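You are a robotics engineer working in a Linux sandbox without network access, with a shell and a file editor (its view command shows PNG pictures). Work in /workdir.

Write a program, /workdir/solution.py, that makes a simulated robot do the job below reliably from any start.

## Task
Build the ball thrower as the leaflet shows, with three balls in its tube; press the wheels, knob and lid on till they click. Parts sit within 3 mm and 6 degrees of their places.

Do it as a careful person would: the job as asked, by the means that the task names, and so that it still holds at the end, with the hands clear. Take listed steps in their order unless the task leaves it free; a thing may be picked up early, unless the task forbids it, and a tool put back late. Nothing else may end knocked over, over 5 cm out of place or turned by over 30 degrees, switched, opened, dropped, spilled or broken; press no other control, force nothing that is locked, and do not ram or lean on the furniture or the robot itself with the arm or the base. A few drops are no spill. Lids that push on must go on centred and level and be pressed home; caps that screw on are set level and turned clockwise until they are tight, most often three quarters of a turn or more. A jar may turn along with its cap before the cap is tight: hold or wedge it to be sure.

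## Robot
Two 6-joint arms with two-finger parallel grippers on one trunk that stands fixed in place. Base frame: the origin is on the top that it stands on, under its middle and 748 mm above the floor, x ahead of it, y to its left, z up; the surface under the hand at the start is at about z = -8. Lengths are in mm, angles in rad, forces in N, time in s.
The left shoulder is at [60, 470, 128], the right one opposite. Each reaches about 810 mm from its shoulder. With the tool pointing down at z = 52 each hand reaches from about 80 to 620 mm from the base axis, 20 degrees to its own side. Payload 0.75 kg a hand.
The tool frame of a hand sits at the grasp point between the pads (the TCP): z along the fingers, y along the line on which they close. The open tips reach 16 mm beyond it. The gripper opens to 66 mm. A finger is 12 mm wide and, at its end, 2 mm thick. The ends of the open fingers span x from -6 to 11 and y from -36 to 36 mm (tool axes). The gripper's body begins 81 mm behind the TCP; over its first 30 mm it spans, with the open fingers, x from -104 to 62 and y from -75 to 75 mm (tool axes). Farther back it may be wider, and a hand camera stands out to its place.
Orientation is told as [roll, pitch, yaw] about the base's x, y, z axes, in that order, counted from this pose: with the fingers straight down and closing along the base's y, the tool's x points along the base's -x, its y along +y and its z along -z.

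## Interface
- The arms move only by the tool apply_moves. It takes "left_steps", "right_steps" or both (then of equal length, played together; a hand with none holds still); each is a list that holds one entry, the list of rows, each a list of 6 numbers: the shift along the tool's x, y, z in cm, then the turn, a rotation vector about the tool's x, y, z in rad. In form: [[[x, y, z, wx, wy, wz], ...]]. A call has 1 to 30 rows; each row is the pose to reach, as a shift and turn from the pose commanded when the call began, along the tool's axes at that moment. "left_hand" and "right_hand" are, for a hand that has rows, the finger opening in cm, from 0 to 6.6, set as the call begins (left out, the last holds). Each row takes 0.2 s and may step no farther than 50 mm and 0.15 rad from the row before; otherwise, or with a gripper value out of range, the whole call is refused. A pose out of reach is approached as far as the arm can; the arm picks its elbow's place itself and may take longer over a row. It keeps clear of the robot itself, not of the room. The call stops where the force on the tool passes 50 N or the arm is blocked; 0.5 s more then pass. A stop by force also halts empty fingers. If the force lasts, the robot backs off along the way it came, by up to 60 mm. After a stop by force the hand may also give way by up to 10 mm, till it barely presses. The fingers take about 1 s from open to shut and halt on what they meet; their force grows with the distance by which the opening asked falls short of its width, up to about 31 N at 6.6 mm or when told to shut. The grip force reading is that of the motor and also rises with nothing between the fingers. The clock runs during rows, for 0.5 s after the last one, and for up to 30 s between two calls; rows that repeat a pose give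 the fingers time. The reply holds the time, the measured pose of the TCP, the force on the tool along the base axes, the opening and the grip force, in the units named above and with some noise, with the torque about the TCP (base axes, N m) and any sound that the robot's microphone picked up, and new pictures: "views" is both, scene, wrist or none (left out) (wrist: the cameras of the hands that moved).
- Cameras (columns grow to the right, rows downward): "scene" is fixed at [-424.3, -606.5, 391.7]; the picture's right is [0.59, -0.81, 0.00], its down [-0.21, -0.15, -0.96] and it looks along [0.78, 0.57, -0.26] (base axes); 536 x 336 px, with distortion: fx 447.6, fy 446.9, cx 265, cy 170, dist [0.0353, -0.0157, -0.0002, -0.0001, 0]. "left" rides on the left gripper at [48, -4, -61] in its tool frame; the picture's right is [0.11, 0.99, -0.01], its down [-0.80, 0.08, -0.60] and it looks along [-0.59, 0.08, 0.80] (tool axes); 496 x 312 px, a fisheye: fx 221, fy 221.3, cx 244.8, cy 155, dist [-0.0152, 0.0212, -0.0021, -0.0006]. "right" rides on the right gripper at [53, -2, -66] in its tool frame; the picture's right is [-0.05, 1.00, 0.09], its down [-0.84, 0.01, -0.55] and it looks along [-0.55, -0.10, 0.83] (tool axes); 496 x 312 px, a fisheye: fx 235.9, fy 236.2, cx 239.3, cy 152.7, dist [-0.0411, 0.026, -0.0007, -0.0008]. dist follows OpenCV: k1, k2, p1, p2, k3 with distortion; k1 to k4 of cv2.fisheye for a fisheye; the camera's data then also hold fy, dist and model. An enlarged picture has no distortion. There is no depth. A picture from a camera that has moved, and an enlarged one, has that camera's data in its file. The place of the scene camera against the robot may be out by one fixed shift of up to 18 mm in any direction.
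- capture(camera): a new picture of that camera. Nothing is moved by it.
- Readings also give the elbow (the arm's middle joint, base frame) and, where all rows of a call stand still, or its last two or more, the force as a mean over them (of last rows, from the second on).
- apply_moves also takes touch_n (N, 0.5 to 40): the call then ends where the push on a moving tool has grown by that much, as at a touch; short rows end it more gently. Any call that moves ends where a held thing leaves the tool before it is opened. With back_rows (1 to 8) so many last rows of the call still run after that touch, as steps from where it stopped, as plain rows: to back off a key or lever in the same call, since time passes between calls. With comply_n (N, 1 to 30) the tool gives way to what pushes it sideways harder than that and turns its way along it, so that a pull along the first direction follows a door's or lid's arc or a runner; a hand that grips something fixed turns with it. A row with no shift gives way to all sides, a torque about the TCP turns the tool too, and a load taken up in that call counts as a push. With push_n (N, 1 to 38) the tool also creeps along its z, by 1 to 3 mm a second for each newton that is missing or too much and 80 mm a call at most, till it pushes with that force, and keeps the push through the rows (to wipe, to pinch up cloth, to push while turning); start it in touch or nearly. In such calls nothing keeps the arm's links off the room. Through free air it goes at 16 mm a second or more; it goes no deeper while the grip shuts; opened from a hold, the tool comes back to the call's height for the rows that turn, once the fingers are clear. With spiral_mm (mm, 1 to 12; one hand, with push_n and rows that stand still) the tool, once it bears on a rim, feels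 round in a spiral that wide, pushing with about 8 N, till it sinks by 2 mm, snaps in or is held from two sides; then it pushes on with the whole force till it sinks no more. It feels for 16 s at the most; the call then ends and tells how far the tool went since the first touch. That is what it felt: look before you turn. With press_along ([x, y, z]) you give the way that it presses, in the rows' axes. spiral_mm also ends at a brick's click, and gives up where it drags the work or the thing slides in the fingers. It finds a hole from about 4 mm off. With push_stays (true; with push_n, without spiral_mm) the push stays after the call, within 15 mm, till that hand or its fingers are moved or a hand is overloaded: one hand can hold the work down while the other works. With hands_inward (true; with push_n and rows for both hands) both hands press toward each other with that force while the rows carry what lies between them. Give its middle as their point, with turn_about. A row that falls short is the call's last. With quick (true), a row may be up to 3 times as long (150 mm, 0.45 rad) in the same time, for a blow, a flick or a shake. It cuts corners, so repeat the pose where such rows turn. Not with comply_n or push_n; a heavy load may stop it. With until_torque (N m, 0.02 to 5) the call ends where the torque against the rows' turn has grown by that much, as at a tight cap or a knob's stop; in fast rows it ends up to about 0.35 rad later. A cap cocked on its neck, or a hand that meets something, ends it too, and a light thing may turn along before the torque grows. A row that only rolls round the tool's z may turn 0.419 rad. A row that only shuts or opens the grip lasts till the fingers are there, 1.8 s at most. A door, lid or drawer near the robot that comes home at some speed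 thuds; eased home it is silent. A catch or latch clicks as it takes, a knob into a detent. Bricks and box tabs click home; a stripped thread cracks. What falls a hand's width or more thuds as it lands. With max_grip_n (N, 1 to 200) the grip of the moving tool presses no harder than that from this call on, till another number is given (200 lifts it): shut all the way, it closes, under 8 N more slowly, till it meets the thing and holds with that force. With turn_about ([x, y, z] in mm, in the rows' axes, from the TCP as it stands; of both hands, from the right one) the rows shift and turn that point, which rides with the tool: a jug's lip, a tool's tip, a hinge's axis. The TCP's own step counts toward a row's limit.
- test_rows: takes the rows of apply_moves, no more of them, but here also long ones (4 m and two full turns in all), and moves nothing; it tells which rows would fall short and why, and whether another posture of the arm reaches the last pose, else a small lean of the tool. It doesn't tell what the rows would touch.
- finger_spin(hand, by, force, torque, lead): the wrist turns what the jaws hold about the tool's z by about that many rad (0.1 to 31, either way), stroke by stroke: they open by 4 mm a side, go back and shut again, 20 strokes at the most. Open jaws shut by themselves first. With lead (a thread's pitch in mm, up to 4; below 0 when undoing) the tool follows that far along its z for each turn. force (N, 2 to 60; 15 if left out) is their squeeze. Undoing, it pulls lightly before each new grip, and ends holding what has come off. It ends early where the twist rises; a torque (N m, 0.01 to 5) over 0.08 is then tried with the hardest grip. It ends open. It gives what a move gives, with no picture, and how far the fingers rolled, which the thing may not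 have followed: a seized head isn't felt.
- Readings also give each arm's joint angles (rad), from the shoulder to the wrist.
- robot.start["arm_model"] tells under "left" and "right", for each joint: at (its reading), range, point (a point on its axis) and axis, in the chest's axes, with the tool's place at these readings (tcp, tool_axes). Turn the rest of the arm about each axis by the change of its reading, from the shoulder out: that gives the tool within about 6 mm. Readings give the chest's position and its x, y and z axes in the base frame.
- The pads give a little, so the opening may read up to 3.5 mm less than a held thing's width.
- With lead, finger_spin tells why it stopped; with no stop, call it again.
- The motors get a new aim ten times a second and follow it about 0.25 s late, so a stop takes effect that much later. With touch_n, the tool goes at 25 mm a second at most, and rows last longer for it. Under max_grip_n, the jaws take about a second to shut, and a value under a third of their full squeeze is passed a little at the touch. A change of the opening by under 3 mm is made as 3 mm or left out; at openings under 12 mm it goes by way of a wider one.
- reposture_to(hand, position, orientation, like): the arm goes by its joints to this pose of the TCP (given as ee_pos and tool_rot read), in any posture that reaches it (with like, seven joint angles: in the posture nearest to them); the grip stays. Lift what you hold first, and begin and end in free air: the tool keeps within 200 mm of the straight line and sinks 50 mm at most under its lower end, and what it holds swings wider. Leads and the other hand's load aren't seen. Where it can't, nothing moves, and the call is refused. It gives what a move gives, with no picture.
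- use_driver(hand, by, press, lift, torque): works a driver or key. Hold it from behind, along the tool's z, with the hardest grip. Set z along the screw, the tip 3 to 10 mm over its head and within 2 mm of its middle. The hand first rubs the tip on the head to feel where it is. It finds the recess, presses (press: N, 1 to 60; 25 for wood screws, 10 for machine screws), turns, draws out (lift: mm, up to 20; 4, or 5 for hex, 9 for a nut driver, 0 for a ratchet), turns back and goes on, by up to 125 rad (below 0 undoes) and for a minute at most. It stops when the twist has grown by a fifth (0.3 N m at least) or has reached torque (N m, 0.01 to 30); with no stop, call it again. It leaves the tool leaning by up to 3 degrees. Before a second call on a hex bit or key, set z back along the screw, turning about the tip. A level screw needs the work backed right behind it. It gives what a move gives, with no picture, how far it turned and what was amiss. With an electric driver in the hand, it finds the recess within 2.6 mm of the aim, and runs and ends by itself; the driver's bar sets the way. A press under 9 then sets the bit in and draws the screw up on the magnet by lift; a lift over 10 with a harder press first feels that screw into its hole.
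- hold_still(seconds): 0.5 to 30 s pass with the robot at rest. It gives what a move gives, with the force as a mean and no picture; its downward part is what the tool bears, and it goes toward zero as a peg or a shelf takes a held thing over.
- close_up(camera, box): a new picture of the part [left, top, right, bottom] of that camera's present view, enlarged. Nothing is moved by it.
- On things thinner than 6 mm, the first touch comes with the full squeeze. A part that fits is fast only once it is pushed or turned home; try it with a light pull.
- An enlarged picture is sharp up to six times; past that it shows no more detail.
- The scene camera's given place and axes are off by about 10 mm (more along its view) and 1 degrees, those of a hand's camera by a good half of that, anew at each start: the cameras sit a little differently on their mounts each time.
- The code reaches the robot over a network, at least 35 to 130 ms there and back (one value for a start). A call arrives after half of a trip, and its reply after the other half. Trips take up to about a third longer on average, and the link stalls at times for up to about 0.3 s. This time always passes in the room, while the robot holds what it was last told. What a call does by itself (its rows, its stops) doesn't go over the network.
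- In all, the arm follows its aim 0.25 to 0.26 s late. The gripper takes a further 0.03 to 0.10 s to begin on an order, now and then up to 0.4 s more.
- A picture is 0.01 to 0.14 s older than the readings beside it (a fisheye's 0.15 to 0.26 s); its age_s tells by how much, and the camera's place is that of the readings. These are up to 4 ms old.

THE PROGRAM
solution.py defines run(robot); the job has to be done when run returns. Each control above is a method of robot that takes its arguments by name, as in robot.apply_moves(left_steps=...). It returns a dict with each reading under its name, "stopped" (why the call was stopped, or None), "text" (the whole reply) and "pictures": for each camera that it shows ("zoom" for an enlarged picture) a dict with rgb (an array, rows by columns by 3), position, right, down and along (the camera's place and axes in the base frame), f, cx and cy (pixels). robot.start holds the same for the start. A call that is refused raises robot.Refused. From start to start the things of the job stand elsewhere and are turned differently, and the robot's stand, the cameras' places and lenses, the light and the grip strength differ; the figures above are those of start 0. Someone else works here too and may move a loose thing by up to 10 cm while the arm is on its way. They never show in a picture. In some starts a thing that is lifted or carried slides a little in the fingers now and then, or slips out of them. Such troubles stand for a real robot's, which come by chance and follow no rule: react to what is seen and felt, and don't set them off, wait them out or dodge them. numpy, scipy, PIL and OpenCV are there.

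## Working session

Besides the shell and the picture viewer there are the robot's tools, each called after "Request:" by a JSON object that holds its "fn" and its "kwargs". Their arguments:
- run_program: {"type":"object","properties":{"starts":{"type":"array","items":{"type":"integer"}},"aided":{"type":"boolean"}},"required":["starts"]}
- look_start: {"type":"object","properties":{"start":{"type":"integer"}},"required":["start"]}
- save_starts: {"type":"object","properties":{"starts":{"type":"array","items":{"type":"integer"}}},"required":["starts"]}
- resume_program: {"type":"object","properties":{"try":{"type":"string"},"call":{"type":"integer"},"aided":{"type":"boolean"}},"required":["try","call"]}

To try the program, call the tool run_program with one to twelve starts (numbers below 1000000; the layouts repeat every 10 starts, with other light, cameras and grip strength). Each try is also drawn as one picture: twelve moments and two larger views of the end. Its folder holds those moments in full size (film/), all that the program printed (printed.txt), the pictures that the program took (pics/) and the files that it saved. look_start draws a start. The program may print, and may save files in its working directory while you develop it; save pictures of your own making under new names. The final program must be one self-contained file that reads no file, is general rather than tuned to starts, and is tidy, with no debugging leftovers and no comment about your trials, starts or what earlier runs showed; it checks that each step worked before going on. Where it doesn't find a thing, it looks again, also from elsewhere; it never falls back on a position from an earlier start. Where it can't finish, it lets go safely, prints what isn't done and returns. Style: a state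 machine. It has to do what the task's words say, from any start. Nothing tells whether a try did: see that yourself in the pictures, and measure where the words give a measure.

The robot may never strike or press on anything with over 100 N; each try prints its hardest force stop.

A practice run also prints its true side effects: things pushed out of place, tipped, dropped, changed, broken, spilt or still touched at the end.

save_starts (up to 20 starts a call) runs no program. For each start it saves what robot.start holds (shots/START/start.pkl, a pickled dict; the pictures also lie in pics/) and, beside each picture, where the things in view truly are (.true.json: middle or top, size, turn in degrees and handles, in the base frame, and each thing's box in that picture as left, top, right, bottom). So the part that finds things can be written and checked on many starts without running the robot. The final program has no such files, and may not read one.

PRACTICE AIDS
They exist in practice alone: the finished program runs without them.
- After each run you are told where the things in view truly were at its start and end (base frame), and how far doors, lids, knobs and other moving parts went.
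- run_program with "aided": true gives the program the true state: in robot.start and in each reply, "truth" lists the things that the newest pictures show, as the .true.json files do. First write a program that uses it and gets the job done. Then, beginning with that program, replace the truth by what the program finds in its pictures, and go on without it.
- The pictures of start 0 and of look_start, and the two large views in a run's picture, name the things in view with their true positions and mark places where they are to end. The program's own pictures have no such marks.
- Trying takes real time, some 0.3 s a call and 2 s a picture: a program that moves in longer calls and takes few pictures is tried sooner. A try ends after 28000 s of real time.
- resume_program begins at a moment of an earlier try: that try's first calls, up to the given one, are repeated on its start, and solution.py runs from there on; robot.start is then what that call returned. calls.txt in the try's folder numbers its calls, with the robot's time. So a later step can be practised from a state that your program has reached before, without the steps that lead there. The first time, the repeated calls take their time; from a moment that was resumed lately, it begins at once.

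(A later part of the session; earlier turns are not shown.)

```bash
cd /workdir && cat src/g_plan.py && cat src/h_bench.py && cat tmp/tail_log.py && cat tmp/tail_ball2.py
```

```text
# ---------------------------------------------------------------- choosing grips and routes

LEANS = np.array([0, 0.12, 0.24, 0.36, 0.48, 0.62, -0.12, -0.24, -0.36, -0.48, -0.62])
ALL_ROUND = np.arange(64) * np.pi / 32
HOPELESS = 50.0


def carried(frames, points):
    return points @ np.swapaxes(frames[..., :3, :3], -1, -2) + frames[..., None, :3, 3]


def clearance(points, obstacles):
    return np.min([obstacle.distance(points).min(-1) for obstacle in obstacles], axis=0)


class Hold:
    """A way to hold a part: the tool's pose in the part's frame, and the part's width between the fingers."""

    def __init__(self, frame, width, cost=0.0):
        self.frame, self.width, self.cost, self.opening = frame, width, cost, np.clip(width + 16, 36, WIDE)


@functools.lru_cache(None)
def holds_for(kind, scale, fallen):
    """Holds from above; for a part that has fallen, from all round."""
    holds = [Hold(pose(np.multiply(point, scale), vector) @ tool_pose((0, 0, 0), 0, lean) @ pose(-PINCH), width * scale,
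                  norm(point[:2]) / (8 + kind.size.max() / 8) + width / 100)
             for point, vector, width in kind.grips + (kind.pivots if fallen else []) for lean in (ALL_ROUND if fallen else LEANS)]
    part = Thing(kind, np.eye(4), scale)
    return [hold for hold in holds if clearance(apply(hold.frame, hand_points(hold.width + 16)), [part]) > 5]


def reach_costs(arm, holds, frames, obstacles, table):
    """For each hold and each pose of a part, how awkward it is to reach and how near the hand comes to other things."""
    tools = frames[None] @ np.array([hold.frame for hold in holds])[:, None]
    leeway = np.minimum(arm.chain.leeway(tools), arm.chain.leeway(pose(UP * 40) @ tools))
    costs = 5 * np.maximum(0.45 - leeway, 0) + 6 * (1 + tools[..., 2, 2]) + 20 * tools[..., 2, 1] ** 2
    for tool in arm.shunned:
        costs += 8 * np.exp(-(((tools - tool) * (2, 2, 2, 0.03)) ** 2).sum((-1, -2)))
    fit = (leeway > 0.1) & (tools[..., 2, 2] < 0.1)
    if fit.any():
        hands = np.array([hand_points(hold.opening) for hold in holds])[fit.nonzero()[0]]
        points = carried(tools[fit], hands)
        room = np.minimum(clearance(points, obstacles), points[:, hands[0, :, 2] < -20, 2].min(1) - table - 3)
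        costs[fit] += np.interp(room, (-30, -2, 1, 4, 10, 25), (500, HOPELESS, 12, 3, 0.5, 0))
        costs[fit] += 0.05 * np.abs(arm.chain.angles(tools[fit])[:, 5])
    return np.where(fit, costs, np.inf)


def blindness(chain, hold, thing, base, *others):
    """The cost of holding a part so that the hand's camera sees little of the base past it."""
    shot = Shot(chain.picture, chain, chain.readings(thing.frame @ hold.frame), hold.width)
    return np.interp(len(Outline(shot, base, [thing, *others]).local), (20, 60, 100), (15, 3, 0))


class Access:
    """The cost, for each arm, hold and like-looking turn, of having a thing in hand at one pose with the scene in view."""

    def __init__(self, arms, thing, frame, obstacles, table, scene):
        self.arms, self.thing, self.frames, self.scene = arms, thing, frame @ thing.kind.turns, scene
        self.holds, self.confirmed = holds_for(thing.kind, thing.scale, thing.fallen), set()
        self.costs = np.array([reach_costs(arm, self.holds, self.frames, obstacles, table) for arm in arms])
        self.costs += [[hold.cost / 2] for hold in self.holds]
        self.least = self.costs.min(2)

    def confirm(self, arm, hold, turn_number):
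        """Looks more closely at one choice; tells whether its cost stands."""
        index, frame, arm, hold = (arm, hold, turn_number), self.frames[turn_number], self.arms[arm], self.holds[hold]
        if index in self.confirmed:
            return True
        extra = arm.crowding(frame @ hold.frame, hold.opening)
        if self.scene:
            extra += blindness(arm.chain, hold, self.thing.at(raised(frame, 35)), *self.scene)
        self.costs[index] += extra
        self.least = self.costs.min(2)
        self.confirmed.add(index)
        return extra == 0


class Leg:
    """One arm taking a thing from one pose to another."""

    def __init__(self, start, goal):
        self.start, self.goal = start, goal

    @property
    def cost(self):
        return (self.start.least + self.goal.least).min()

    @property
    def choice(self):
        """The numbers of the arm, the hold and the turn at either end, such that the thing is not swung round needlessly."""
        swing = np.maximum(0.3 - np.einsum("sij,gij->sg", self.start.frames[:, :3, :3], self.goal.frames[:, :3, :3]), 0)
        return where_least(self.start.costs[..., None] + self.goal.costs[..., None, :] + 1.5 * swing)

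    def confirm(self):
        arm, hold, first, last = self.choice
        return self.start.confirm(arm, hold, first) and self.goal.confirm(arm, hold, last)


def legs_by(*stops):
    return [Leg(start, goal) for start, goal in zip(stops, stops[1:])]


def cost_of(legs):
    return sum(leg.cost + 4 for leg in legs) - 4 if legs else np.inf


def cheapest(plans):
    """The cost of the best of these lists of legs, and that list."""
    while True:
        legs = min(plans, key=cost_of, default=[])
        if cost_of(legs) > HOPELESS or all(leg.confirm() for leg in legs):
            return cost_of(legs), legs


def free_places(thing, rest, table, shoulders, obstacles):
    """Poses on the table with room for the thing to rest on this face, as near to all of these shoulders as may be."""
    spots = GRID + UP * (table + 5)
    room = np.min([obstacle.distance(spots) for obstacle in obstacles], axis=0) - thing.kind.size[:2].min() / 2
    reach = np.max([norm(spots - shoulder) for shoulder in shoulders], axis=0).clip(350)
    chart = 1000 + 5 * np.minimum(room, 70 if thing.fallen else 40) - reach
    chart *= (room > 10) & (np.abs(GRID[..., 0] - 290) < 210) & (np.abs(GRID[..., 1]) < 300)
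    for spot in peaks(chart, 60, 6):
        for frame in thing.kind.poses(spot + UP * table, rest, thing.scale, 0.524):
            if clearance(apply(frame, thing.skin), obstacles) > 10:
                yield frame


def route(arm, goal, points, obstacles, table):
    """Up, across and down, no higher than the things in the way demand."""
    start, routes, chain = arm.tool, [], arm.chain
    for height in max(start[2, 3], goal[2, 3]) + np.arange(0, 260, 20):
        corners = [chain.within_reach(raised(end, height - end[2, 3])) for end in (start, goal)]
        tools = np.array([chain.tool(read + chain.offsets) for read in chain.line(*corners, 15)])
        swept = carried(tools, points)
        routes.append((min(clearance(swept, obstacles).min(), swept[..., 2].min() - table + 10), corners))
        if routes[-1][0] > 25 or height > 380:
            break
    return max(routes, key=lambda pair: pair[0])[1] + [goal]


class SocketSearch:
    """Where a socket may truly lie (x, y, yaw), given the places at which the part has come down on its rim."""

    def __init__(self, kind, tool):
        lever = 0.0 if kind.round else kind.size[:2].max() / 2
        spread = np.random.default_rng(0).standard_t(4, (700, 3)).clip(-5, 5) * (1.0, 0.7, 0.004)
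        self.guesses = spread @ turn(UP * yaw_of(tool @ pose(vector=(0, np.pi, 0)))).T * (1, 1, not kind.round)
        self.metric, self.odds = np.array([1, 1, lever]), np.ones(len(spread))
        self.nearness = np.exp(-(norm((self.guesses[:, None] - self.guesses) * self.metric) / 1.1) ** 2)

    def best(self):
        return self.guesses[(self.nearness @ self.odds).argmax()]

    def rule_out(self, place):
        self.odds *= 1 - 0.85 * np.exp(-(norm((self.guesses - place) * self.metric) / 0.9) ** 4)


# ---------------------------------------------------------------- what is known of the bench

SURE = {WHEEL: 0.5, GUARD: 0.55, RAMP: 0.58, BALL: 0.45, HOLDER: 0.35, LID: 0.5,
        BATTERY: 0.4, CHUTE: 0.55, MOTOR: 0.48, TUBE: 0.18, KNOB: 0.55}
SURE_NEAR = {TUBE: 0.3, BATTERY: 0.5, MOTOR: 0.55}


class Bench:
    """The base, the loose parts, the fitted parts and what else must not be hit."""

    def __init__(self, arms):
        self.arms, self.chains, self.base = arms, [arm.chain for arm in arms], Body(base_solids(), np.eye(4))
        self.loose, self.fitted, self.fixtures, self.last_seen = [], [], [STAND], {}

    @property
    def table(self):
        return self.base.frame[2, 3]

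    @property
    def scale(self):
        return self.base.scale

    @property
    def block(self):
        return Body(BASE_BULK, self.base.frame, self.scale)

    def seat(self, step):
        return self.base.frame @ pose(step.seat * self.scale)

    def parts(self, *but):
        return ([Thing(step.kind, self.seat(step), self.scale) for step in self.fitted]
                + [thing for thing in self.loose if thing not in but])

    def of_kind(self, kind):
        return [thing for thing in self.loose if thing.kind is kind]

    def obstacles(self, *but):
        return [self.block, *self.fixtures] + [thing.bulk for thing in self.parts(*but)]

    def backdrop(self, *but):
        return [self.base, STAND, *self.parts(*but)]

    def calibrate(self, shots):
        """Finds the base, and by it the scale of the kit, the table's height and the errors of both arms."""
        chart = hints(shots, [("blue", DECK, 220, 0)], 0, 1) * (np.abs(GRID[..., 1]) < 320)
        self.base.frame = pose(next(peaks(chart, 100, 1)))
        deck, mounts, sightings = self.base.world(around(120, 20, (DECK,))), [chain.mount for chain in self.chains], []
        for shot in sorted(shots, key=lambda shot: -worth(shot, deck, ())):
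            known = min(sum(sighting.chain is shot.chain for sighting in sightings), 3)
            turns = np.arange(48) * np.pi / 24 if not sightings else (0,) if known == 3 else (-0.1, 0, 0.1)
            seen, fit = sight_base(shot, self.base, (80, 40, 40, 12)[known], turns)
            if fit.share < 0.55 or fit.count < 60:
                continue
            if not sightings:
                self.base.frame = flat_pose(*seen.frame[:3, 3], yaw_of(seen.frame))
            sightings.append(Sighting(shot, seen, fit))
            for chain, mount in zip(self.chains, mounts):
                chain.offsets, chain.mount = np.zeros(6), mount
            calibrate(self.chains, sightings, self.base)
            for other in shots:
                other.place()
        return all(sum(sighting.chain is chain for sighting in sightings) >= 5 for chain in self.chains)

    def sight(self, shot):
        """The base as this shot shows it, or None; the bench follows where it has slid to."""
        seen = Body(self.base.solids, self.base.frame, self.scale)
        fit = Fit([shot], seen, stiffness((5, 5, 2), (0.008, 0.008, 0.03)), self.parts(), (10, 5, 3, 2))
        if fit.share < 0.45 or fit.count < 20:
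            return None
        self.base.frame = flat_pose(*seen.frame[:2, 3], self.table, yaw_of(seen.frame))
        return seen

    def sits(self, shot, step, thing, sure):
        """Whether the shot shows the thing down in its seat."""
        base, others = self.sight(shot) or self.base, self.backdrop(thing)
        thing.frame = seat = base.frame @ pose(step.seat * self.scale)
        aside = 2 if step.fall or step.kind is GUARD else 0.3
        Fit([shot], thing, stiffness((aside, aside, 4), 0.004), others, (10, 5, 3, 2))
        near = norm(gap(thing.frame, seat)[:3]) < (9 if step.fall else 4)
        return near and agreement([shot], thing, others) > sure

    def is_home(self, thing, step):
        """Whether a part lies in its seat already and needs no press."""
        misses = [gap(thing.frame, seat) * (1, 1, 1, 50, 50, 25) for seat in self.seat(step) @ thing.kind.turns]
        return step.fast and norm(np.array(misses)).min() < (12 if step.fall else 5)

    def still_sits(self, shots, step):
        """Whether a fitted part is in its seat, as far as these shots can tell."""
        fitted, thing = self.fitted, Thing(step.kind, self.seat(step), self.scale)
        self.fitted, points = [other for other in fitted if other is not step], apply(thing.frame, thing.skin)
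        clear = [(worth(shot, points, self.backdrop()), shot) for shot in shots if visible(shot, points, self.backdrop()) > 0.45]
        sits = len(clear) < 2 or any(self.sits(shot, step, thing, SURE[step.kind]) for shot in best(clear, 6))
        self.fitted = fitted
        return sits

    def relocate(self, shots):
        """Finds the base again, also if it has been moved."""
        frame, deck = self.base.frame, self.base.world(around(120, 20, (DECK,)))
        for shot in sorted(shots, key=lambda shot: -worth(shot, deck, ()))[:4]:
            seen, _ = sight_base(shot, self.base, 120, np.arange(-6, 7) * 0.12)
            self.base.frame = flat_pose(*seen.frame[:2, 3], self.table, yaw_of(seen.frame))
            if self.sight(shot):
                return True
            self.base.frame = frame
        return False

    def find_parts(self, shots, kinds):
        """Searches the whole table for these parts, and the places where they were last seen."""
        known, self.loose, self.fixtures = self.loose, [], [STAND]
        self.last_seen.update({thing.kind: thing.frame for thing in known})
        for kind, sure in SURE.items():
            if kind is BATTERY:
                self.fixtures.append(find_leaflet(shots, self.block, self.parts()))
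            others, wanted = [self.block, *self.fixtures, *self.parts()], kinds.count(kind)
            found = list(candidates(shots, kind, self.table, self.scale, others, wanted + 3)) if wanted else []
            found += [match(best_views(shots, apply(thing.frame, thing.skin), others, 4), thing, [thing.frame], others, 12)
                      for thing in known if thing.kind is kind]
            for score, thing in sorted(found, key=lambda pair: -pair[0]):
                if wanted and score > sure and (kind is HOLDER or all(other.bulk.distance(thing.middle) > 5 for other in self.loose)):
                    self.loose.append(thing)
                    wanted -= 1

    def suspects(self, shots, step):
        """Where the part for this step may have got to, the likeliest place first."""
        kind, scale, others = step.kind, self.scale, [self.base, *self.fixtures, *self.parts(*self.of_kind(step.kind))]
        found = [*candidates(shots, kind, self.table, scale, others, 4), *strays(shots, kind, self.base, others, 4)]
        found += [match(best_views(shots, apply(thing.frame, thing.skin), others, 4), thing, [thing.frame], others, 6)
                  for thing in [*self.of_kind(kind), Thing(kind, self.seat(step), scale)]]
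        ranked = best(found, len(found))
        return [thing for n, thing in enumerate(ranked) if all(other.bulk.distance(thing.middle) > 8 for other in ranked[:n])]

    def orient(self, thing):
        """The ends of the tube look alike, but only one takes the lid: a tube topples away from its foot."""
        foot = self.last_seen.get(thing.kind, thing.frame)[:3, 3]
        if thing.kind is TUBE and tilt_of(thing.frame) > 0.8 and thing.frame[:2, 2] @ (thing.middle - foot)[:2] < 0:
            return thing.at(thing.frame @ pose(UP * TUBE.size[2] * self.scale, (np.pi, 0, 0)))
        return thing

    def resting_place(self, arm, thing, hold, origin):
        """Where to put a thing down again as it is now held: best where it came from."""
        obstacles, kind = self.obstacles(thing), thing.kind
        spare = free_places(thing, kind.rests[0], self.table, [arm.chain.shoulder], obstacles)
        places = np.vstack([[origin.frame]] + [place @ kind.turns for place in spare])
        costs = reach_costs(arm, [hold], places, obstacles, self.table)[0]
        return origin.frame if kind is BALL or costs[0] < min(costs.min() + 3, HOPELESS) else places[costs.argmin()]

    def access(self, thing, frame, *gone, scene=()):
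        return Access(self.arms, thing, frame, self.obstacles(thing, *gone), self.table, scene)

    def stops(self, thing, rests, arms, *barred):
        """Places on the table at which these arms can put a thing down on these faces."""
        shoulders, obstacles = [arm.chain.shoulder for arm in arms], [*self.obstacles(thing), *barred]
        return [self.access(thing, place) for rest in rests for place in free_places(thing, rest, self.table, shoulders, obstacles)]

    def plan_righting(self, start):
        """The legs that stand a fallen part upright on the table, if need be by way of its other faces."""
        thing, rests = start.thing, start.thing.kind.rests
        tails = [[stop] for arm in self.arms for stop in self.stops(thing, rests[:1], [arm])]
        if cheapest([legs_by(start, *tail) for tail in tails])[0] > 12:
            halts = [stop for arm in self.arms for stop in self.stops(thing, rests[1:], [arm])]
            for _ in range(2):
                tails += [min(([halt, *tail] for tail in tails), key=lambda way: cost_of(legs_by(*way))) for halt in halts]
        return cheapest([legs_by(start, *tail) for tail in tails])[1]

    def plan_move(self, thing, seat, *gone):
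        """The legs that bring a part to its seat, at once or by way of the table."""
        start, goal = self.access(thing, thing.frame, *gone), self.access(thing, seat, *gone, scene=self.backdrop(thing))
        plans = [legs_by(start, goal)]
        if start.costs.min() < HOPELESS and thing.fallen:
            return self.plan_righting(start)
        if start.costs.min() < HOPELESS and cheapest(plans)[0] > 7:
            plans += [legs_by(start, stop, goal) for stop in self.stops(thing, thing.kind.rests[:1], self.arms)]
        return cheapest(plans)[1]

    def plan_aside(self, neighbour, thing):
        arm = min(self.arms, key=lambda arm: norm(arm.chain.shoulder - neighbour.middle))
        start, barred = self.access(neighbour, neighbour.frame), Body([disc(130, 200, 1, "table")], pose((*thing.middle[:2], self.table)))
        return cheapest([legs_by(start, stop) for stop in self.stops(neighbour, neighbour.kind.rests[:1], [arm], barred)])[1]

    def plan(self, step):
        """The cheapest way on with this step, for which a neighbour of the part may have to be set aside first."""
        things, seat = self.of_kind(step.kind), raised(self.seat(step), step.fall * self.scale)
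        things = [thing for thing in things if thing.fallen or thing.heights.min() > self.table + 20][:1] or things
        plans = [self.plan_move(thing, seat) for thing in things]
        for thing, other in itertools.product(things, self.loose):
            movable = other.kind not in (HOLDER, BALL, thing.kind) and norm(other.middle - thing.middle) < 180
            if movable and cheapest(plans)[0] > (30 if thing.fallen else 10) and (aside := self.plan_aside(other, thing)):
                plans.append(aside + self.plan_move(thing, seat, other))
        return cheapest(plans)




# ======== development only: logging ========
import pickle,time,traceback
np.set_printoptions(precision=1,suppress=True,linewidth=250)
LOGF=open('log.txt','w');DEV=dict(n=0,job=None,truth={},shots=[],pic=0,state='',fit=None,snaps=[])
def fmt(x):
    if isinstance(x,np.ndarray): return '['+' '.join(fmt(float(v)) for v in x.ravel())+']'
    if isinstance(x,float): return ('%.1f'%x).replace('0.','.') if abs(x)<1 else '%.1f'%x if abs(x)<20 else '%.0f'%x
    return str(x)
def log(*a): print(DEV['n'],*map(fmt,a),file=LOGF,flush=True)
def mrad(g): return np.r_[g[:3],g[3:]*1000]
def snap(name,view,bodies,others=()):
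    z=2;im=cv2.resize(np.clip(view.rgb,0,255).astype(np.uint8)[:,:,::-1],None,fx=z,fy=z,interpolation=cv2.INTER_CUBIC)
    for b in bodies:
        o=Outline(view,b,[x for x in list(bodies)+list(others) if x is not b],4)
        for p,e in zip((view.project(b.world(o.local))+.5)*z-.5,o.either): cv2.circle(im,(int(p[0]*16),int(p[1]*16)),12,(255,0,255) if e else (0,255,255),-1,cv2.LINE_AA,4)
    cv2.imwrite(f'd{view.n:04d}_{name}.jpg',im,[1,85])
class Spy:
    def __init__(s,r): s.r=r;s.start=r.start;s.Refused=r.Refused
    def __getattr__(s,name):
        def f(**k):
            r=getattr(s.r,name)(**k);DEV['n']+=1;DEV['last']=r
            txt=[l for l in r['text'].split('\n') if l and not l.startswith(('left_','right_','t:','chest','left j','right j'))]
            if txt and name=='apply_moves': log('  TEXT',DEV['state'],txt)
            for t in r.get('truth') or []:
                if 'leaflet' in t['name']: continue
                old=DEV['truth'].setdefault(t['name'],[]);c=np.array(t['centre']);j=DEV['job']
                if j and j.held is not None and j.thing.kind.name in t['name'].split()[-1:]+['battery'*('battery' in t['name'])]:
                    d=c-apply(j.arm.tool@j.held,UP*j.thing.kind.size[2]/2*j.thing.scale)
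                    if norm(d)<25: DEV['heldtruth']=(j.arm.tool[:3,:3].T@d,t['tilt']);continue
                if j and j.thing and j.thing.kind.name in t['name'].split()[-1:]+['battery'*('battery' in t['name'])] and DEV['state'] in('grasp','seat','press','check','set_down'):
                    if DEV['state'] in('press','check') or j.held is None: old.append(c)
                    continue
                if not any(norm(c-o)<6 for o in old):
                    if len(old)>={'wheel motor':2,'green throwing wheel':2,'yellow practice ball':3}.get(t['name'],1) and DEV['state'] not in('check',): log('  MOVED',t['name'],c,'tilt',t['tilt'],'from',min(old,key=lambda o:norm(c-o)))
                    old.append(c)
            return r
        return f
def wrap_(cls,name,after=None,before=None):
    old=getattr(cls,name)
    def new(s,*a,**k):
        if before: before(s,*a,**k)
        r=old(s,*a,**k)
        if after: after(s,r,*a,**k)
        return r
    setattr(cls,name,new)
def _look(s,r):
    j=DEV['job'];r.n=DEV['n'];p=dict(DEV['last']['pictures'][s.hand]);p['rgb']=None
    DEV['shots'].append(dict(n=r.n,hand=s.hand,pic=p,read=r.read,opening=s.opening,truth=DEV['last'].get('truth'),state=DEV['state'],offsets=s.chain.offsets,mount=s.chain.mount,round=j.rounds,
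        base=j.bench.base.frame,scale=j.bench.scale,done=len(j.bench.fitted),loose=[(t.kind.name,t.frame,t is j.thing) for t in j.bench.loose],held=j.held))
wrap_(Arm,'look',_look)
wrap_(Arm,'lower',lambda s,r,g,p,e,f,**k:log('  lower',s.miss(g,p)*(1,1,1,1000),'entry',float(e),'F',float(s.load)))
wrap_(Arm,'push',lambda s,r,g,p,f:log('  push',f,s.miss(g,p)[:3],np.array(s.reply[s.hand+'_force'])) if f>=25 else None)
wrap_(Bench,'plan',lambda s,r,*a:log('plan %.1f'%r[0],len(r[1])) if r[0]>3 else None)
wrap_(Job,'work_down',lambda s,r,g,p:log('  work',float(DEV['n']-DEV['n0']),r,'above',s.thing.frame[2,3]-DEV['seat'][2,3],np.array(s.arm.reply[s.arm.hand+'_force'])),lambda s,*a:DEV.update(n0=DEV['n']+1))
wrap_(Arm,'crowding',lambda s,r,t,o:log('  crowding',r,t[:3,3]) if r else None)
_match=match
def match(views,kind,frames,*a,**k):
    DEV['quiet']=True;r=_match(views,kind,frames,*a,**k);DEV['quiet']=False
    if DEV['state']=='approach': log('  match',gap(r[1].frame,frames[0])*(1,1,1,0,0,1000),'%.2f'%r[0])
    return r
_swing=find_swing
def find_swing(shot,thing,tool,others):
    DEV['quiet']=True;r=_swing(shot,thing,tool,others);DEV['quiet']=False;g=gap(r.frame,thing.frame);R=tool[:3,:3].T
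    log('  SWING',R@g[:3],R@g[3:]*1000,'%.2f'%r.share);return r
wrap_(SocketSearch,'best',lambda s,r:DEV.update(guess=r))
wrap_(Job,'sight_seat',lambda s,r:DEV.update(seat=r))
def _letgo(s):
    if DEV['state']=='seat': g=gap(s.arm.tool@s.held,DEV['seat']);R=s.arm.tool[:3,:3].T;B=s.bench.base.frame[:3,:3].T;log(' SEATED',s.thing.kind.name,'tool',R@g[:3],'base',B@g[:3],g[3:]*1000)
wrap_(Job,'let_go',before=_letgo)
def _fit0(s,views,body,*a,**k): s.f0=body.frame
def _fit(s,r,views,body,prior,others=(),*a,**k):
    if DEV['state'] in('survey','search') or len(views)!=1 or DEV.get('quiet'): return
    R=views[0].fingers[0].frame[:3,:3].T;g=gap(body.frame,s.f0);name=body.kind.name if isinstance(body,Thing) else 'base'
    log('  fit',name,R@g[:3],R@g[3:]*1000,'%.2f'%s.share,s.count,'agree %.2f'%agreement(views,body,others) if name!='base' else '',*(DEV.pop('heldtruth',())))
    if name!='base': snap(DEV['state']+'_'+name,views[0],[body],others)
wrap_(Fit,'__init__',_fit,_fit0)
def _enter(name):
    def f(s,*a): DEV['state']=name
    return f
for _n in('survey','search','choose','approach','grasp','set_down','seat','press','check','recover','finish'): wrap_(Job,_n,before=_enter(_n))
wrap_(Job,'survey',lambda s,r:log('SURVEY %.3f'%s.bench.scale,s.bench.base.frame[:3,3],*[t.kind.name+fmt(t.middle) for t in s.bench.loose]))
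wrap_(Job,'choose',lambda s,r:log('==',s.thing.kind.name,s.arm.hand,'relay '+fmt(s.place[:3,3]) if s.place is not None else '','lean %.2f'%np.arccos(-s.hold.frame[2,2]),'fallen'*bool(s.thing.fallen),'t',time.time()-DEV['t0']) if r==s.approach else None)
_identify=identify
def identify(views,suspect,table,others):
    r=_identify(views,suspect,table,others);t=r[1];name=t.kind.name
    tr=[x for d in DEV['shots'][-len(views):] for x in d['truth'] or [] if name in x['name'].split()[-1:]+['battery'*('battery' in x['name'])]]
    x=min(tr,key=lambda x:norm(t.middle-x['centre']),default=None)
    log(' IDENT',name,len(views),'%.2f'%r[0],t.middle,'up',t.frame[2,:3],'propped'*t.propped,'true',*((t.middle-x['centre'],x['tilt']) if x else ()))
    DEV.setdefault('idents',[]).append(dict(n=[v.n for v in views],kind=name,frame=suspect.frame,propped=suspect.propped,found=t.frame,score=r[0],truth=x))
    snap('ident_'+name,views[-1],[t],others);pickle.dump(DEV['idents'],open('idents.pkl','wb'))
    return r
wrap_(Arm,'pinch',lambda s,r,w:log('  pinch',float(w),float(s.opening),'calls',DEV['n']-DEV['n0']),lambda s,w:DEV.update(n0=DEV['n']))
wrap_(Job,'tick_off',lambda s,r,t:log(' HOME',t.kind.name) if DEV['state']=='choose' else None)
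_print=print
def print(*a,**k):
    _print(*a,**k)
    if 'file' not in k: log('PRINT',DEV['state'],*a)
    if 'file' not in k and isinstance(a[-1],Exception) and not isinstance(a[-1],Trouble): log(traceback.format_exc())
def run(robot):
    DEV['t0']=time.time();DEV['job']=Job(Spy(robot))
    try: DEV['job'].run()
    finally:
        st={k:v for k,v in robot.start.items()};pickle.dump((DEV['shots'],st),open('log.pkl','wb'));log('END',time.time()-DEV['t0'])

def run(robot):
    DEV['t0']=time.time();job=DEV['job']=Job(Spy(robot));job.survey();job.todo=job.todo[10:];job.choose();arm=job.arm;F=open('exp.txt','w')
    def ev(): return ''.join(c for k,c in(('left the','S'),('crack','CRACK'),('thud','T')) if k in arm.reply['text'])
    def soft(f,*a,**k):
        try: f(*a,**k)
        except Trouble: pass
        if ev(): out.append(ev())
    def where():
        arm.look();t=min((t for t in DEV['last']['truth'] if 'practice' in t['name']),key=lambda t:norm(t['centre']-arm.tool[:3,3]));return apply(inverse(arm.tool),t['centre']),t
    for z in (-3,9):
        job.approach();thing=job.thing;D=job.hold.width
        goal=thing.frame@job.hold.frame@pose((0,0,9-z));depth=job.finger_depth()+9-z
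        arm.hover(goal,PINCH,depth+4);a=arm.lower(goal,PINCH,depth,0);p0,t=where();lifts=0
        _print('z',z,'D %.1f'%D,'above %.1f'%a,'load',arm.load,fmt(p0),t['size'],file=F)
        for s in np.arange(0,7,0.5):
            out=[];soft(arm.grip,D+4,2);soft(arm.grip,D-s,1)
            R=[robot.hold_still(seconds=0.5) for _ in range(8)];f=np.mean([r['left_grasp_force'] for r in R])
            out.append('%.1f/%.2f'%(D-np.mean([r['left_grip_width'] for r in R]),f))
            soft(arm.move,raised(goal,30),stride=8);p,t=where();out.append(fmt(p-p0))
            if p[2]-p0[2]<24:
                lifts+=1;soft(arm.move,shifted(goal,(-15,0,50)),shifted(goal,(0,15,50)),raised(goal,30),stride=8);p,t=where();out+=[fmt(p-p0),t['size']]
            soft(arm.hover,goal,PINCH,22);soft(arm.lower,goal,PINCH,10,0);soft(arm.grip,D+6,2)
            _print(s,*out,file=F,flush=True)
            if 'CRACK' in out or lifts>=(8 if z<0 else 3) or f>1.0 or 'S' in out and lifts>1: break
        arm.grip(job.hold.opening);arm.move(raised(goal,60));job.bench.loose.remove(thing);job.choose()
```

```bash
cd /workdir && cat src/a_geom.py && cat src/b_vision.py && cat tmp/ed.py
```

```text
"""Builds the ball thrower of the leaflet with two arms, guided by the hand cameras."""
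import contextlib
import functools
import itertools

import cv2
import numpy as np
from scipy.optimize import least_squares
from scipy.spatial import ConvexHull

# ---------------------------------------------------------------- poses (4 x 4, mm and rad)

UP = np.array([0.0, 0.0, 1.0])


def turn(vector):
    return cv2.Rodrigues(np.asarray(vector, float))[0]


def turn_vector(rotation):
    axis = 0.5 * (rotation - rotation.T)[[2, 0, 1], [1, 2, 0]]
    if np.trace(rotation) > 2.9999:
        return axis
    return cv2.Rodrigues(np.ascontiguousarray(rotation))[0].ravel()


def pose(position=(0, 0, 0), vector=(0, 0, 0)):
    result = np.eye(4)
    result[:3, :3] = turn(vector)
    result[:3, 3] = position
    return result


def flat_pose(x, y, z, yaw=0.0):
    return pose((x, y, z), (0, 0, yaw))


def inverse(frame):
    result = np.eye(4)
    result[:3, :3] = frame[:3, :3].T
    result[:3, 3] = -frame[:3, :3].T @ frame[:3, 3]
    return result


def apply(frame, points):
    return np.asarray(points, float) @ frame[:3, :3].T + frame[:3, 3]


def nudged(frame, step):
    """The frame shifted by step[:3] and turned about its own origin by step[3:], in its parent's axes."""
    result = np.eye(4)
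    result[:3, :3] = turn(step[3:]) @ frame[:3, :3]
    result[:3, 3] = frame[:3, 3] + step[:3]
    return result


def gap(goal, frame):
    """The step that nudges the frame onto the goal."""
    return np.r_[goal[:3, 3] - frame[:3, 3], turn_vector(goal[:3, :3] @ frame[:3, :3].T)]


def shifted(frame, shift):
    return nudged(frame, np.r_[shift, 0, 0, 0])


def raised(frame, height):
    return shifted(frame, UP * height)


def yaw_of(frame):
    return np.arctan2(frame[1, 0] - frame[0, 1], frame[0, 0] + frame[1, 1])


def tilt_of(frame):
    return np.arccos(np.clip(frame[2, 2], -1, 1))


def norm(vectors):
    return np.linalg.norm(vectors, axis=-1)


def unit(vectors):
    return vectors / np.maximum(norm(vectors)[..., None], 1e-9)


# ---------------------------------------------------------------- solids

COLOURS = {
    "table": (150, 146, 135), "blue": (53, 94, 158), "black": (52, 52, 51), "white": (205, 204, 198),
    "green": (48, 124, 58), "red": (187, 60, 50), "orange": (195, 102, 33), "yellow": (205, 182, 44),
    "brown": (95, 58, 45), "steel": (115, 110, 101), "brass": (125, 98, 50), "finger": (40, 40, 38),
    "glass": (135, 135, 128), "ring": (70, 90, 125), "wood": (175, 138, 90), "mirror": (150, 135, 120),
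}
PAINT = {name: index for index, name in enumerate(COLOURS)}
PALETTE = np.array(list(COLOURS.values()), float)
PALE = [PAINT[name] for name in ("table", "white", "yellow", "wood", "mirror")]
FAR = 1e5


class Hull:
    """A convex solid, given by its corners."""

    def __init__(self, corners, paint):
        self.corners = np.array(corners, float)
        self.paint = PAINT[paint]
        facets = ConvexHull(self.corners).equations
        same = np.abs(facets[:, None] - facets[None]).max(2) < 1e-5
        self.planes = facets[np.unique(same.argmax(1))]
        on = np.abs(self.corners @ self.planes[:, :3].T + self.planes[:, 3]) < 1e-4
        self.lines = np.argwhere(np.triu(on.astype(int) @ on.T, 1) >= 2)

    def cast(self, eye, rays):
        slope = self.planes[:, :3] @ rays.T
        slope[slope == 0] = 1e-12
        reach = -(self.planes[:, :3] @ eye + self.planes[:, 3])[:, None] / slope
        enter = np.where(slope < 0, reach, -FAR)
        face, depth = enter.argmax(0), enter.max(0)
        hit = (depth < np.where(slope > 0, reach, FAR).min(0)) & (depth > 0)
        return np.where(hit, depth, FAR), np.full(len(rays), self.paint), self.planes[face, :3]

    def edges(self, eye, spacing):
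        start, end = self.corners[self.lines[:, 0]], self.corners[self.lines[:, 1]]
        counts = np.floor(norm(end - start) / spacing + 0.3).astype(int)
        line = np.repeat(np.arange(len(counts)), counts)
        share = (np.arange(len(line)) - (np.cumsum(counts) - counts)[line] + 0.5) / counts[line]
        return start[line] + (end - start)[line] * share[:, None], unit(end - start)[line]

    def distance(self, points):
        return (points @ self.planes[:, :3].T + self.planes[:, 3]).max(-1)


class Lathe:
    """A solid of revolution about an upright axis; the profile runs (radius, height, paint of the next band)."""

    def __init__(self, profile, x=0.0, y=0.0):
        self.origin = np.array([x, y, 0.0])
        self.rings = np.array([point[:2] for point in profile], float)
        self.paints = [PAINT[point[2]] for point in profile[:-1]]

    def cast(self, eye, rays):
        eye = eye - self.origin
        depth, paint = np.full(len(rays), FAR), np.zeros(len(rays), int)
        lean = np.zeros((len(rays), 2))
        down = np.where(rays[:, 2] == 0, 1e-12, rays[:, 2])
        flat, mixed, off = (rays[:, :2] ** 2).sum(1), rays[:, :2] @ eye[:2], eye[:2] @ eye[:2]
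        for (r0, z0), (r1, z1), band in zip(self.rings, self.rings[1:], self.paints):
            if band == PAINT["glass"]:
                continue
            if z0 == z1:
                reach = (z0 - eye[2]) / down
                square = off + reach * (2 * mixed + reach * flat)
                found = [(reach, (square - r0 ** 2) * (square - r1 ** 2) <= 0)]
            else:
                flare = (r1 - r0) / (z1 - z0)
                radius = r0 + flare * (eye[2] - z0)
                a, b = flat - (flare * down) ** 2 + 1e-12, mixed - radius * flare * down
                square = b * b - a * (off - radius ** 2)
                found = []
                for sign in (-1, 1):
                    reach = (-b + sign * np.sqrt(np.abs(square))) / a
                    height = eye[2] + reach * down
                    found.append((reach, (square > 0) & ((height - z0) * (height - z1) <= 0)))
            for reach, valid in found:
                nearer = valid & (reach > 0) & (reach < depth)
                depth[nearer], paint[nearer], lean[nearer] = reach[nearer], band, (z1 - z0, r0 - r1)
        outward = unit(eye[:2] + rays[:, :2] * depth[:, None])
        return depth, paint, unit(np.c_[outward * lean[:, :1], lean[:, 1]])

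    def edges(self, eye, spacing):
        eye = eye - self.origin
        points, ways = [], []
        for radius, height in self.rings[self.rings[:, 0] > 0]:
            count = max(16, int(2 * np.pi * radius / spacing))
            angle = np.arange(count) * 2 * np.pi / count
            points.append(np.c_[radius * np.cos(angle), radius * np.sin(angle), np.full(count, height)])
            ways.append(np.c_[-np.sin(angle), np.cos(angle), np.zeros(count)])
        for (r0, z0), (r1, z1) in zip(self.rings, self.rings[1:]):
            count = int((z1 - z0) / spacing + 0.3)
            if r0 == r1 and count > 0 and norm(eye[:2]) > r0:
                for sign in (-1, 1):
                    angle = np.arctan2(eye[1], eye[0]) + sign * np.arccos(r0 / norm(eye[:2]))
                    heights = z0 + (z1 - z0) * (np.arange(count) + 0.5) / count
                    points.append(np.outer(heights, UP) + (r0 * np.cos(angle), r0 * np.sin(angle), 0))
                    ways.append(np.tile(UP, (count, 1)))
        return np.vstack(points) + self.origin, np.vstack(ways)

    def distance(self, points):
        local = points - self.origin
        radius, height = norm(local[..., :2]), local[..., 2]
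        return np.min([np.maximum(radius - max(r0, r1), np.maximum(z0 - height, height - z1))
                       for (r0, z0), (r1, z1) in zip(self.rings, self.rings[1:]) if z1 > z0], axis=0)


class Sphere:
    """A ball that rests on the origin."""

    def __init__(self, radius, paint):
        self.radius, self.middle, self.paint = radius, UP * radius, PAINT[paint]

    def cast(self, eye, rays):
        along = rays @ (self.middle - eye)
        square = along ** 2 - norm(self.middle - eye) ** 2 + self.radius ** 2
        depth = np.where((square > 0) & (along > 0), along - np.sqrt(np.abs(square)), FAR)
        return depth, np.full(len(rays), self.paint), unit(eye + rays * depth[:, None] - self.middle)

    def edges(self, eye, spacing):
        axis, share = unit(eye - self.middle), min(self.radius / norm(eye - self.middle), 0.99)
        first = unit(np.cross(axis, (0.6, 0.8, 0.01)))
        angle = np.arange(0, 2 * np.pi, spacing / self.radius)[:, None]
        outward = first * np.cos(angle) + np.cross(axis, first) * np.sin(angle)
        rim = self.middle + self.radius * (axis * share + outward * np.sqrt(1 - share ** 2))
        return rim, np.cross(axis, outward)

    def distance(self, points):
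        return norm(points - self.middle) - self.radius


def box(x, y, length, width, bottom, top, paint, bevel=0.0):
    half = np.array([length, width, top - bottom]) / 2
    insets = half - bevel * (1 - np.eye(3)) if bevel else [half]
    signs = itertools.product((-1, 1), repeat=3)
    return Hull([np.multiply(sign, inset) + (x, y, (top + bottom) / 2) for sign in signs for inset in insets], paint)


def fence(x, y, length, width, bottom, top, wall):
    """Four black walls round an opening of the given length and width."""
    return ([box(x + side * (length + wall) / 2, y, wall, width, bottom, top, "black") for side in (-1, 1)]
            + [box(x, y + side * (width + wall) / 2, length + 2 * wall, wall, bottom, top, "black") for side in (-1, 1)])


def collar(x, y, radius, bottom, top, wall):
    return Lathe([(radius + wall, bottom, "black"), (radius + wall, top, "black"), (radius, top, "black"),
                  (radius, bottom)], x, y)


class Body:
    """Solids at a pose and scale."""

    def __init__(self, solids, frame=None, scale=1.0, creases=False):
        self.solids, self.frame, self.scale, self.creases = solids, frame, scale, bool(creases)

    def local(self, points):
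        return apply(inverse(self.frame), points) / self.scale

    def world(self, points):
        return apply(self.frame, np.asarray(points, float) * self.scale)

    def distance(self, points):
        local = self.local(points)
        return np.min([solid.distance(local) for solid in self.solids], axis=0) * self.scale


def cast(bodies, eye, rays):
    """Depth, paint, surface normal and body number of what each unit ray meets first."""
    depth, paint = np.full(len(rays), FAR / 2), np.zeros(len(rays), int)
    normal, owner = np.tile(UP, (len(rays), 1)), np.full(len(rays), -1)
    for number, body in enumerate(bodies):
        local_eye, local_rays = body.local(eye), rays @ body.frame[:3, :3]
        for solid in body.solids:
            reach, paints, normals = solid.cast(local_eye, local_rays)
            nearer = reach * body.scale < depth
            depth[nearer], paint[nearer], owner[nearer] = reach[nearer] * body.scale, paints[nearer], number
            normal[nearer] = normals[nearer] @ body.frame[:3, :3].T
    return depth, paint, normal, owner


# ---------------------------------------------------------------- pictures and edge fitting

def tone(rgb):
    """Colour on a log scale, with brightness counting less than hue."""
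    level = np.log(rgb + 14)
    return level - 0.6 * level.mean(-1, keepdims=True)


TONES = tone(PALETTE)


def yellowness(tones):
    """How surely these tones are yellow, however pale or deep the light and the tube's wall make them."""
    warmth, depth = tones[..., 0] - tones[..., 1], np.maximum(tones[..., 1] - tones[..., 2], 0.15)
    return np.clip((depth - 0.15) / 0.2, 0, 1) * np.clip((0.36 - np.abs(warmth) / depth) / 0.14, 0, 1)


def sample(image, pixels):
    grid = pixels.reshape(-1, pixels.shape[-2], 2).astype(np.float32)
    found = cv2.remap(image, grid, None, cv2.INTER_LINEAR, borderMode=cv2.BORDER_REPLICATE)
    return found.reshape(pixels.shape[:-1] + image.shape[2:])


class View:
    """A picture with its lens and the pose of its camera."""

    def __init__(self, picture, frame=None):
        self.rgb = np.asarray(picture["rgb"], np.float32)
        self.smooth = cv2.GaussianBlur(self.rgb, (0, 0), 0.7)
        self.focal = np.array([picture["f"], picture.get("fy", picture["f"])], float)
        self.fisheye = np.asarray(picture["dist"], float) if picture.get("model") == "fisheye" else None
        self.centre = np.array([picture["cx"], picture["cy"]], float) - (0.0 if self.fisheye is None else 0.5)
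        self.size = np.array(self.rgb.shape[1::-1])
        self.told = np.eye(4)
        left, _, right = np.linalg.svd(np.array([picture["right"], picture["down"], picture["along"]], float).T)
        self.told[:3, :3], self.told[:3, 3] = left @ right, picture["position"]
        self.frame = self.told if frame is None else frame
        self.fingers = []

    @property
    def eye(self):
        return self.frame[:3, 3]

    def bent(self, angle):
        return angle * (1 + sum(k * angle ** (2 * n + 2) for n, k in enumerate(self.fisheye)))

    def project(self, points):
        local = apply(inverse(self.frame), points)
        if self.fisheye is None:
            return local[..., :2] / np.maximum(local[..., 2:], 1e-3) * self.focal + self.centre
        angle = np.minimum(np.arctan2(norm(local[..., :2]), local[..., 2]), 1.6)
        return unit(local[..., :2]) * self.bent(angle)[..., None] * self.focal + self.centre

    def rays(self, pixels):
        flat = (np.asarray(pixels, float) - self.centre) / self.focal
        if self.fisheye is None:
            angle = np.arctan(norm(flat))
        else:
            angles = np.linspace(0, 1.5, 151)
            angle = np.interp(norm(flat), self.bent(angles), angles)
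        local = np.concatenate([unit(flat) * np.sin(angle)[..., None], np.cos(angle)[..., None]], -1)
        return local @ self.frame[:3, :3].T

    def shows(self, pixels, margin=3.0):
        inside = ((pixels > margin) & (pixels < self.size - 1 - margin)).all(-1)
        if self.fisheye is None:
            return inside
        return inside & (norm(pixels - self.centre) < 0.485 * self.size[0] - margin)

    def colours(self, pixels):
        return sample(self.smooth, pixels)

    def tones(self):
        """The picture's tones, balanced so that its commonest pale colour is the table's."""
        colours = self.smooth[::4, ::4].reshape(-1, 3)
        pale = colours[colours.min(1) >= 0.6 * np.percentile(colours.min(1), 95)]
        return tone(self.smooth * COLOURS["table"] / np.maximum(np.median(pale, 0), 1)).astype(np.float32)

    def likeness(self, paint):
        if paint == PAINT["yellow"]:
            return yellowness(self.tones)
        return np.clip(1 - norm(self.tones - TONES[paint]) / norm(TONES[paint] - TONES[0]), 0, 1).astype(np.float32)


class Outline:
    """Points on the edges of a body that a view should show, with the change of colour expected across each."""

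    def __init__(self, view, body, others=(), density=5.0):
        self.view = view
        eye = view.eye
        spacing = density * max(norm(eye - body.frame[:3, 3]), 60) / view.focal[0] / body.scale
        edges = [solid.edges(body.local(eye), spacing) for solid in body.solids]
        local, ways = (np.vstack(column) for column in zip(*edges))
        points = body.world(local)
        pixels = view.project(points)
        index = np.flatnonzero(view.shows(pixels))
        points, pixels, ways = points[index], pixels[index], ways[index] @ body.frame[:3, :3].T
        aside = np.cross(ways, unit(points - eye))
        end_on = norm(aside) < 0.2
        aside = unit(aside) * 0.02
        rays = unit(np.r_[points + aside, points - aside] - eye)
        depth, paint, normal, owner = (np.array(np.split(found, 2)) for found in cast([body, *others, *view.fingers], eye, rays))
        seen = (depth.min(0) > norm(points - eye) - 1.5) & (owner == 0).any(0) & ~end_on
        seen &= np.abs(depth - norm(points - eye)).min(0) < 1.5
        change = PALETTE[paint[0]] - PALETTE[paint[1]]
        faint = norm(change) < 40
        crease = ((normal[0] * normal[1]).sum(1) < 0.8) | (np.abs(depth[0] - depth[1]) > 4)
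        shaded = ((paint == PAINT["white"]) & (normal[..., 2] < 0.5)).any(0) & (paint == PAINT["table"]).any(0)
        shiny = np.isin(paint, (PAINT["steel"], PAINT["mirror"])).any(0) & (paint != PAINT["black"]).all(0)
        seen &= ~faint | (crease & body.creases)
        seen &= (paint != PAINT["ring"]).all(0) | np.isin(paint, PALE).any(0)
        along = unit(view.project(points + ways * 0.1) - pixels)
        across = along[:, ::-1] * (1, -1)
        across *= np.sign(((view.project(points + aside) - pixels) * across).sum(1))[:, None]
        self.local, self.across, self.paint = local[index[seen]], across[seen], paint[:, seen]
        self.change, self.either = unit(change[seen]), (faint | shaded | shiny)[seen]

    def search(self, pixels, span):
        """Shift across each point to the picture's edge, and that edge's strength."""
        if not len(pixels):
            return np.zeros(0), np.zeros(0)
        steps = np.arange(-span - 2, span + 3.0)
        line = pixels[:, None] + self.across[:, None] * steps[:, None]
        along = (self.across[:, ::-1] * (1, -1))[:, None]
        profile = sum(self.view.colours(line + along * side) for side in (-1.3, 0, 1.3)) / 3
        slope = (profile[:, 2:] - profile[:, :-2]) / 2
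        response = np.where(self.either[:, None], norm(slope), np.einsum("nsc,nc->ns", slope, self.change))
        before, here, after = response[:, :-2], response[:, 1:-1], response[:, 2:]
        peaks = np.where((here >= before) & (here > after) & self.view.shows(line[:, 2:-2], 1.0), here, 0)
        best = (np.sqrt(np.maximum(peaks, 0)) / (1 + (steps[2:-2] / span) ** 2)).argmax(1)
        row = np.arange(len(pixels))
        a, b, c = before[row, best], here[row, best], after[row, best]
        shift = steps[2:-2][best] + np.clip(0.5 * (a - c) / np.minimum(a - 2 * b + c, -1e-6), -0.5, 0.5)
        return shift, np.maximum(peaks[row, best], 0)


def stiffness(shift, angle, frame=np.eye(4), lever=np.zeros(3)):
    """Information matrix of a pose that is known to these tolerances along the frame's axes, at the end of a lever."""
    axes = np.kron(np.eye(2), frame[:3, :3])
    axes[3:, :3] = np.cross(lever, frame[:3, :3].T).T
    return axes / np.r_[np.broadcast_to(shift, 3), np.broadcast_to(angle, 3)] ** 2 @ axes.T


class Fit:
    """Moves a body so that its edges lie on those of the pictures, held to its first pose by a prior."""

    def __init__(self, views, body, prior, others=(), spans=(10, 5, 3, 2), density=5.0, anchor=None):
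        anchor = body.frame if anchor is None else anchor
        self.information, self.share, self.count = np.zeros((6, 6)), 0.0, 0
        for span in spans:
            outlines = [Outline(view, body, others, density) for view in views]
            if sum(len(outline.local) for outline in outlines) < 8:
                break
            for _ in range(2):
                self.improve(outlines, body, prior, anchor, span)
        self.frame = body.frame

    def improve(self, outlines, body, prior, anchor, span):
        rows, shifts, strengths = [], [], []
        for outline in outlines:
            points = body.world(outline.local)
            pixels = outline.view.project(points)
            moved = outline.view.project(points[:, None] + 0.01 * np.eye(3)) - pixels[:, None]
            slope = np.einsum("nkc,nc->nk", moved, outline.across) / 0.01
            rows.append(np.c_[slope, np.cross(points - body.frame[:3, 3], slope)])
            shift, strength = outline.search(pixels, span)
            shifts.append(shift)
            strengths.append(strength)
        rows, shifts, strengths = np.vstack(rows), np.concatenate(shifts), np.concatenate(strengths)
        trust = np.clip((strengths - 1.0) / 6.0, 0, 1)
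        crowding = 1 / (1 + len(rows) / 150)
        step, width = np.zeros(6), max(0.7, 0.35 * span)
        for tolerance in (2 * width, width, width, width):
            weight = trust * crowding / (1 + ((shifts - rows @ step) / tolerance) ** 2) ** 2 / (0.7 * width) ** 2
            self.information = rows.T @ (rows * weight[:, None])
            step = np.linalg.solve(self.information + prior, rows.T @ (weight * shifts) + prior @ gap(anchor, body.frame))
        body.frame = nudged(body.frame, step)
        good = (np.abs(shifts - rows @ step) < 1.2) & (strengths > 2.0)
        self.share, self.count = good.mean(), int(good.sum())


def sub(f,a,b):
    f='/workdir/'+(f if '/' in f else [x for x in __import__('glob').glob('src/*.py',root_dir='/workdir') if x[4]==f][0])
    s=open(f).read(); assert s.count(a)==1,(f,a,s.count(a)); open(f,'w').write(s.replace(a,b))
def between(f,a,b,new):
    f='/workdir/'+(f if '/' in f else [x for x in __import__('glob').glob('src/*.py',root_dir='/workdir') if x[4]==f][0])
    s=open(f).read(); assert s.count(a)==1,(f,a,s.count(a)); i=s.index(a); j=s.index(b,i+1) if b else len(s); open(f,'w').write(s[:i]+new+s[j:])
```

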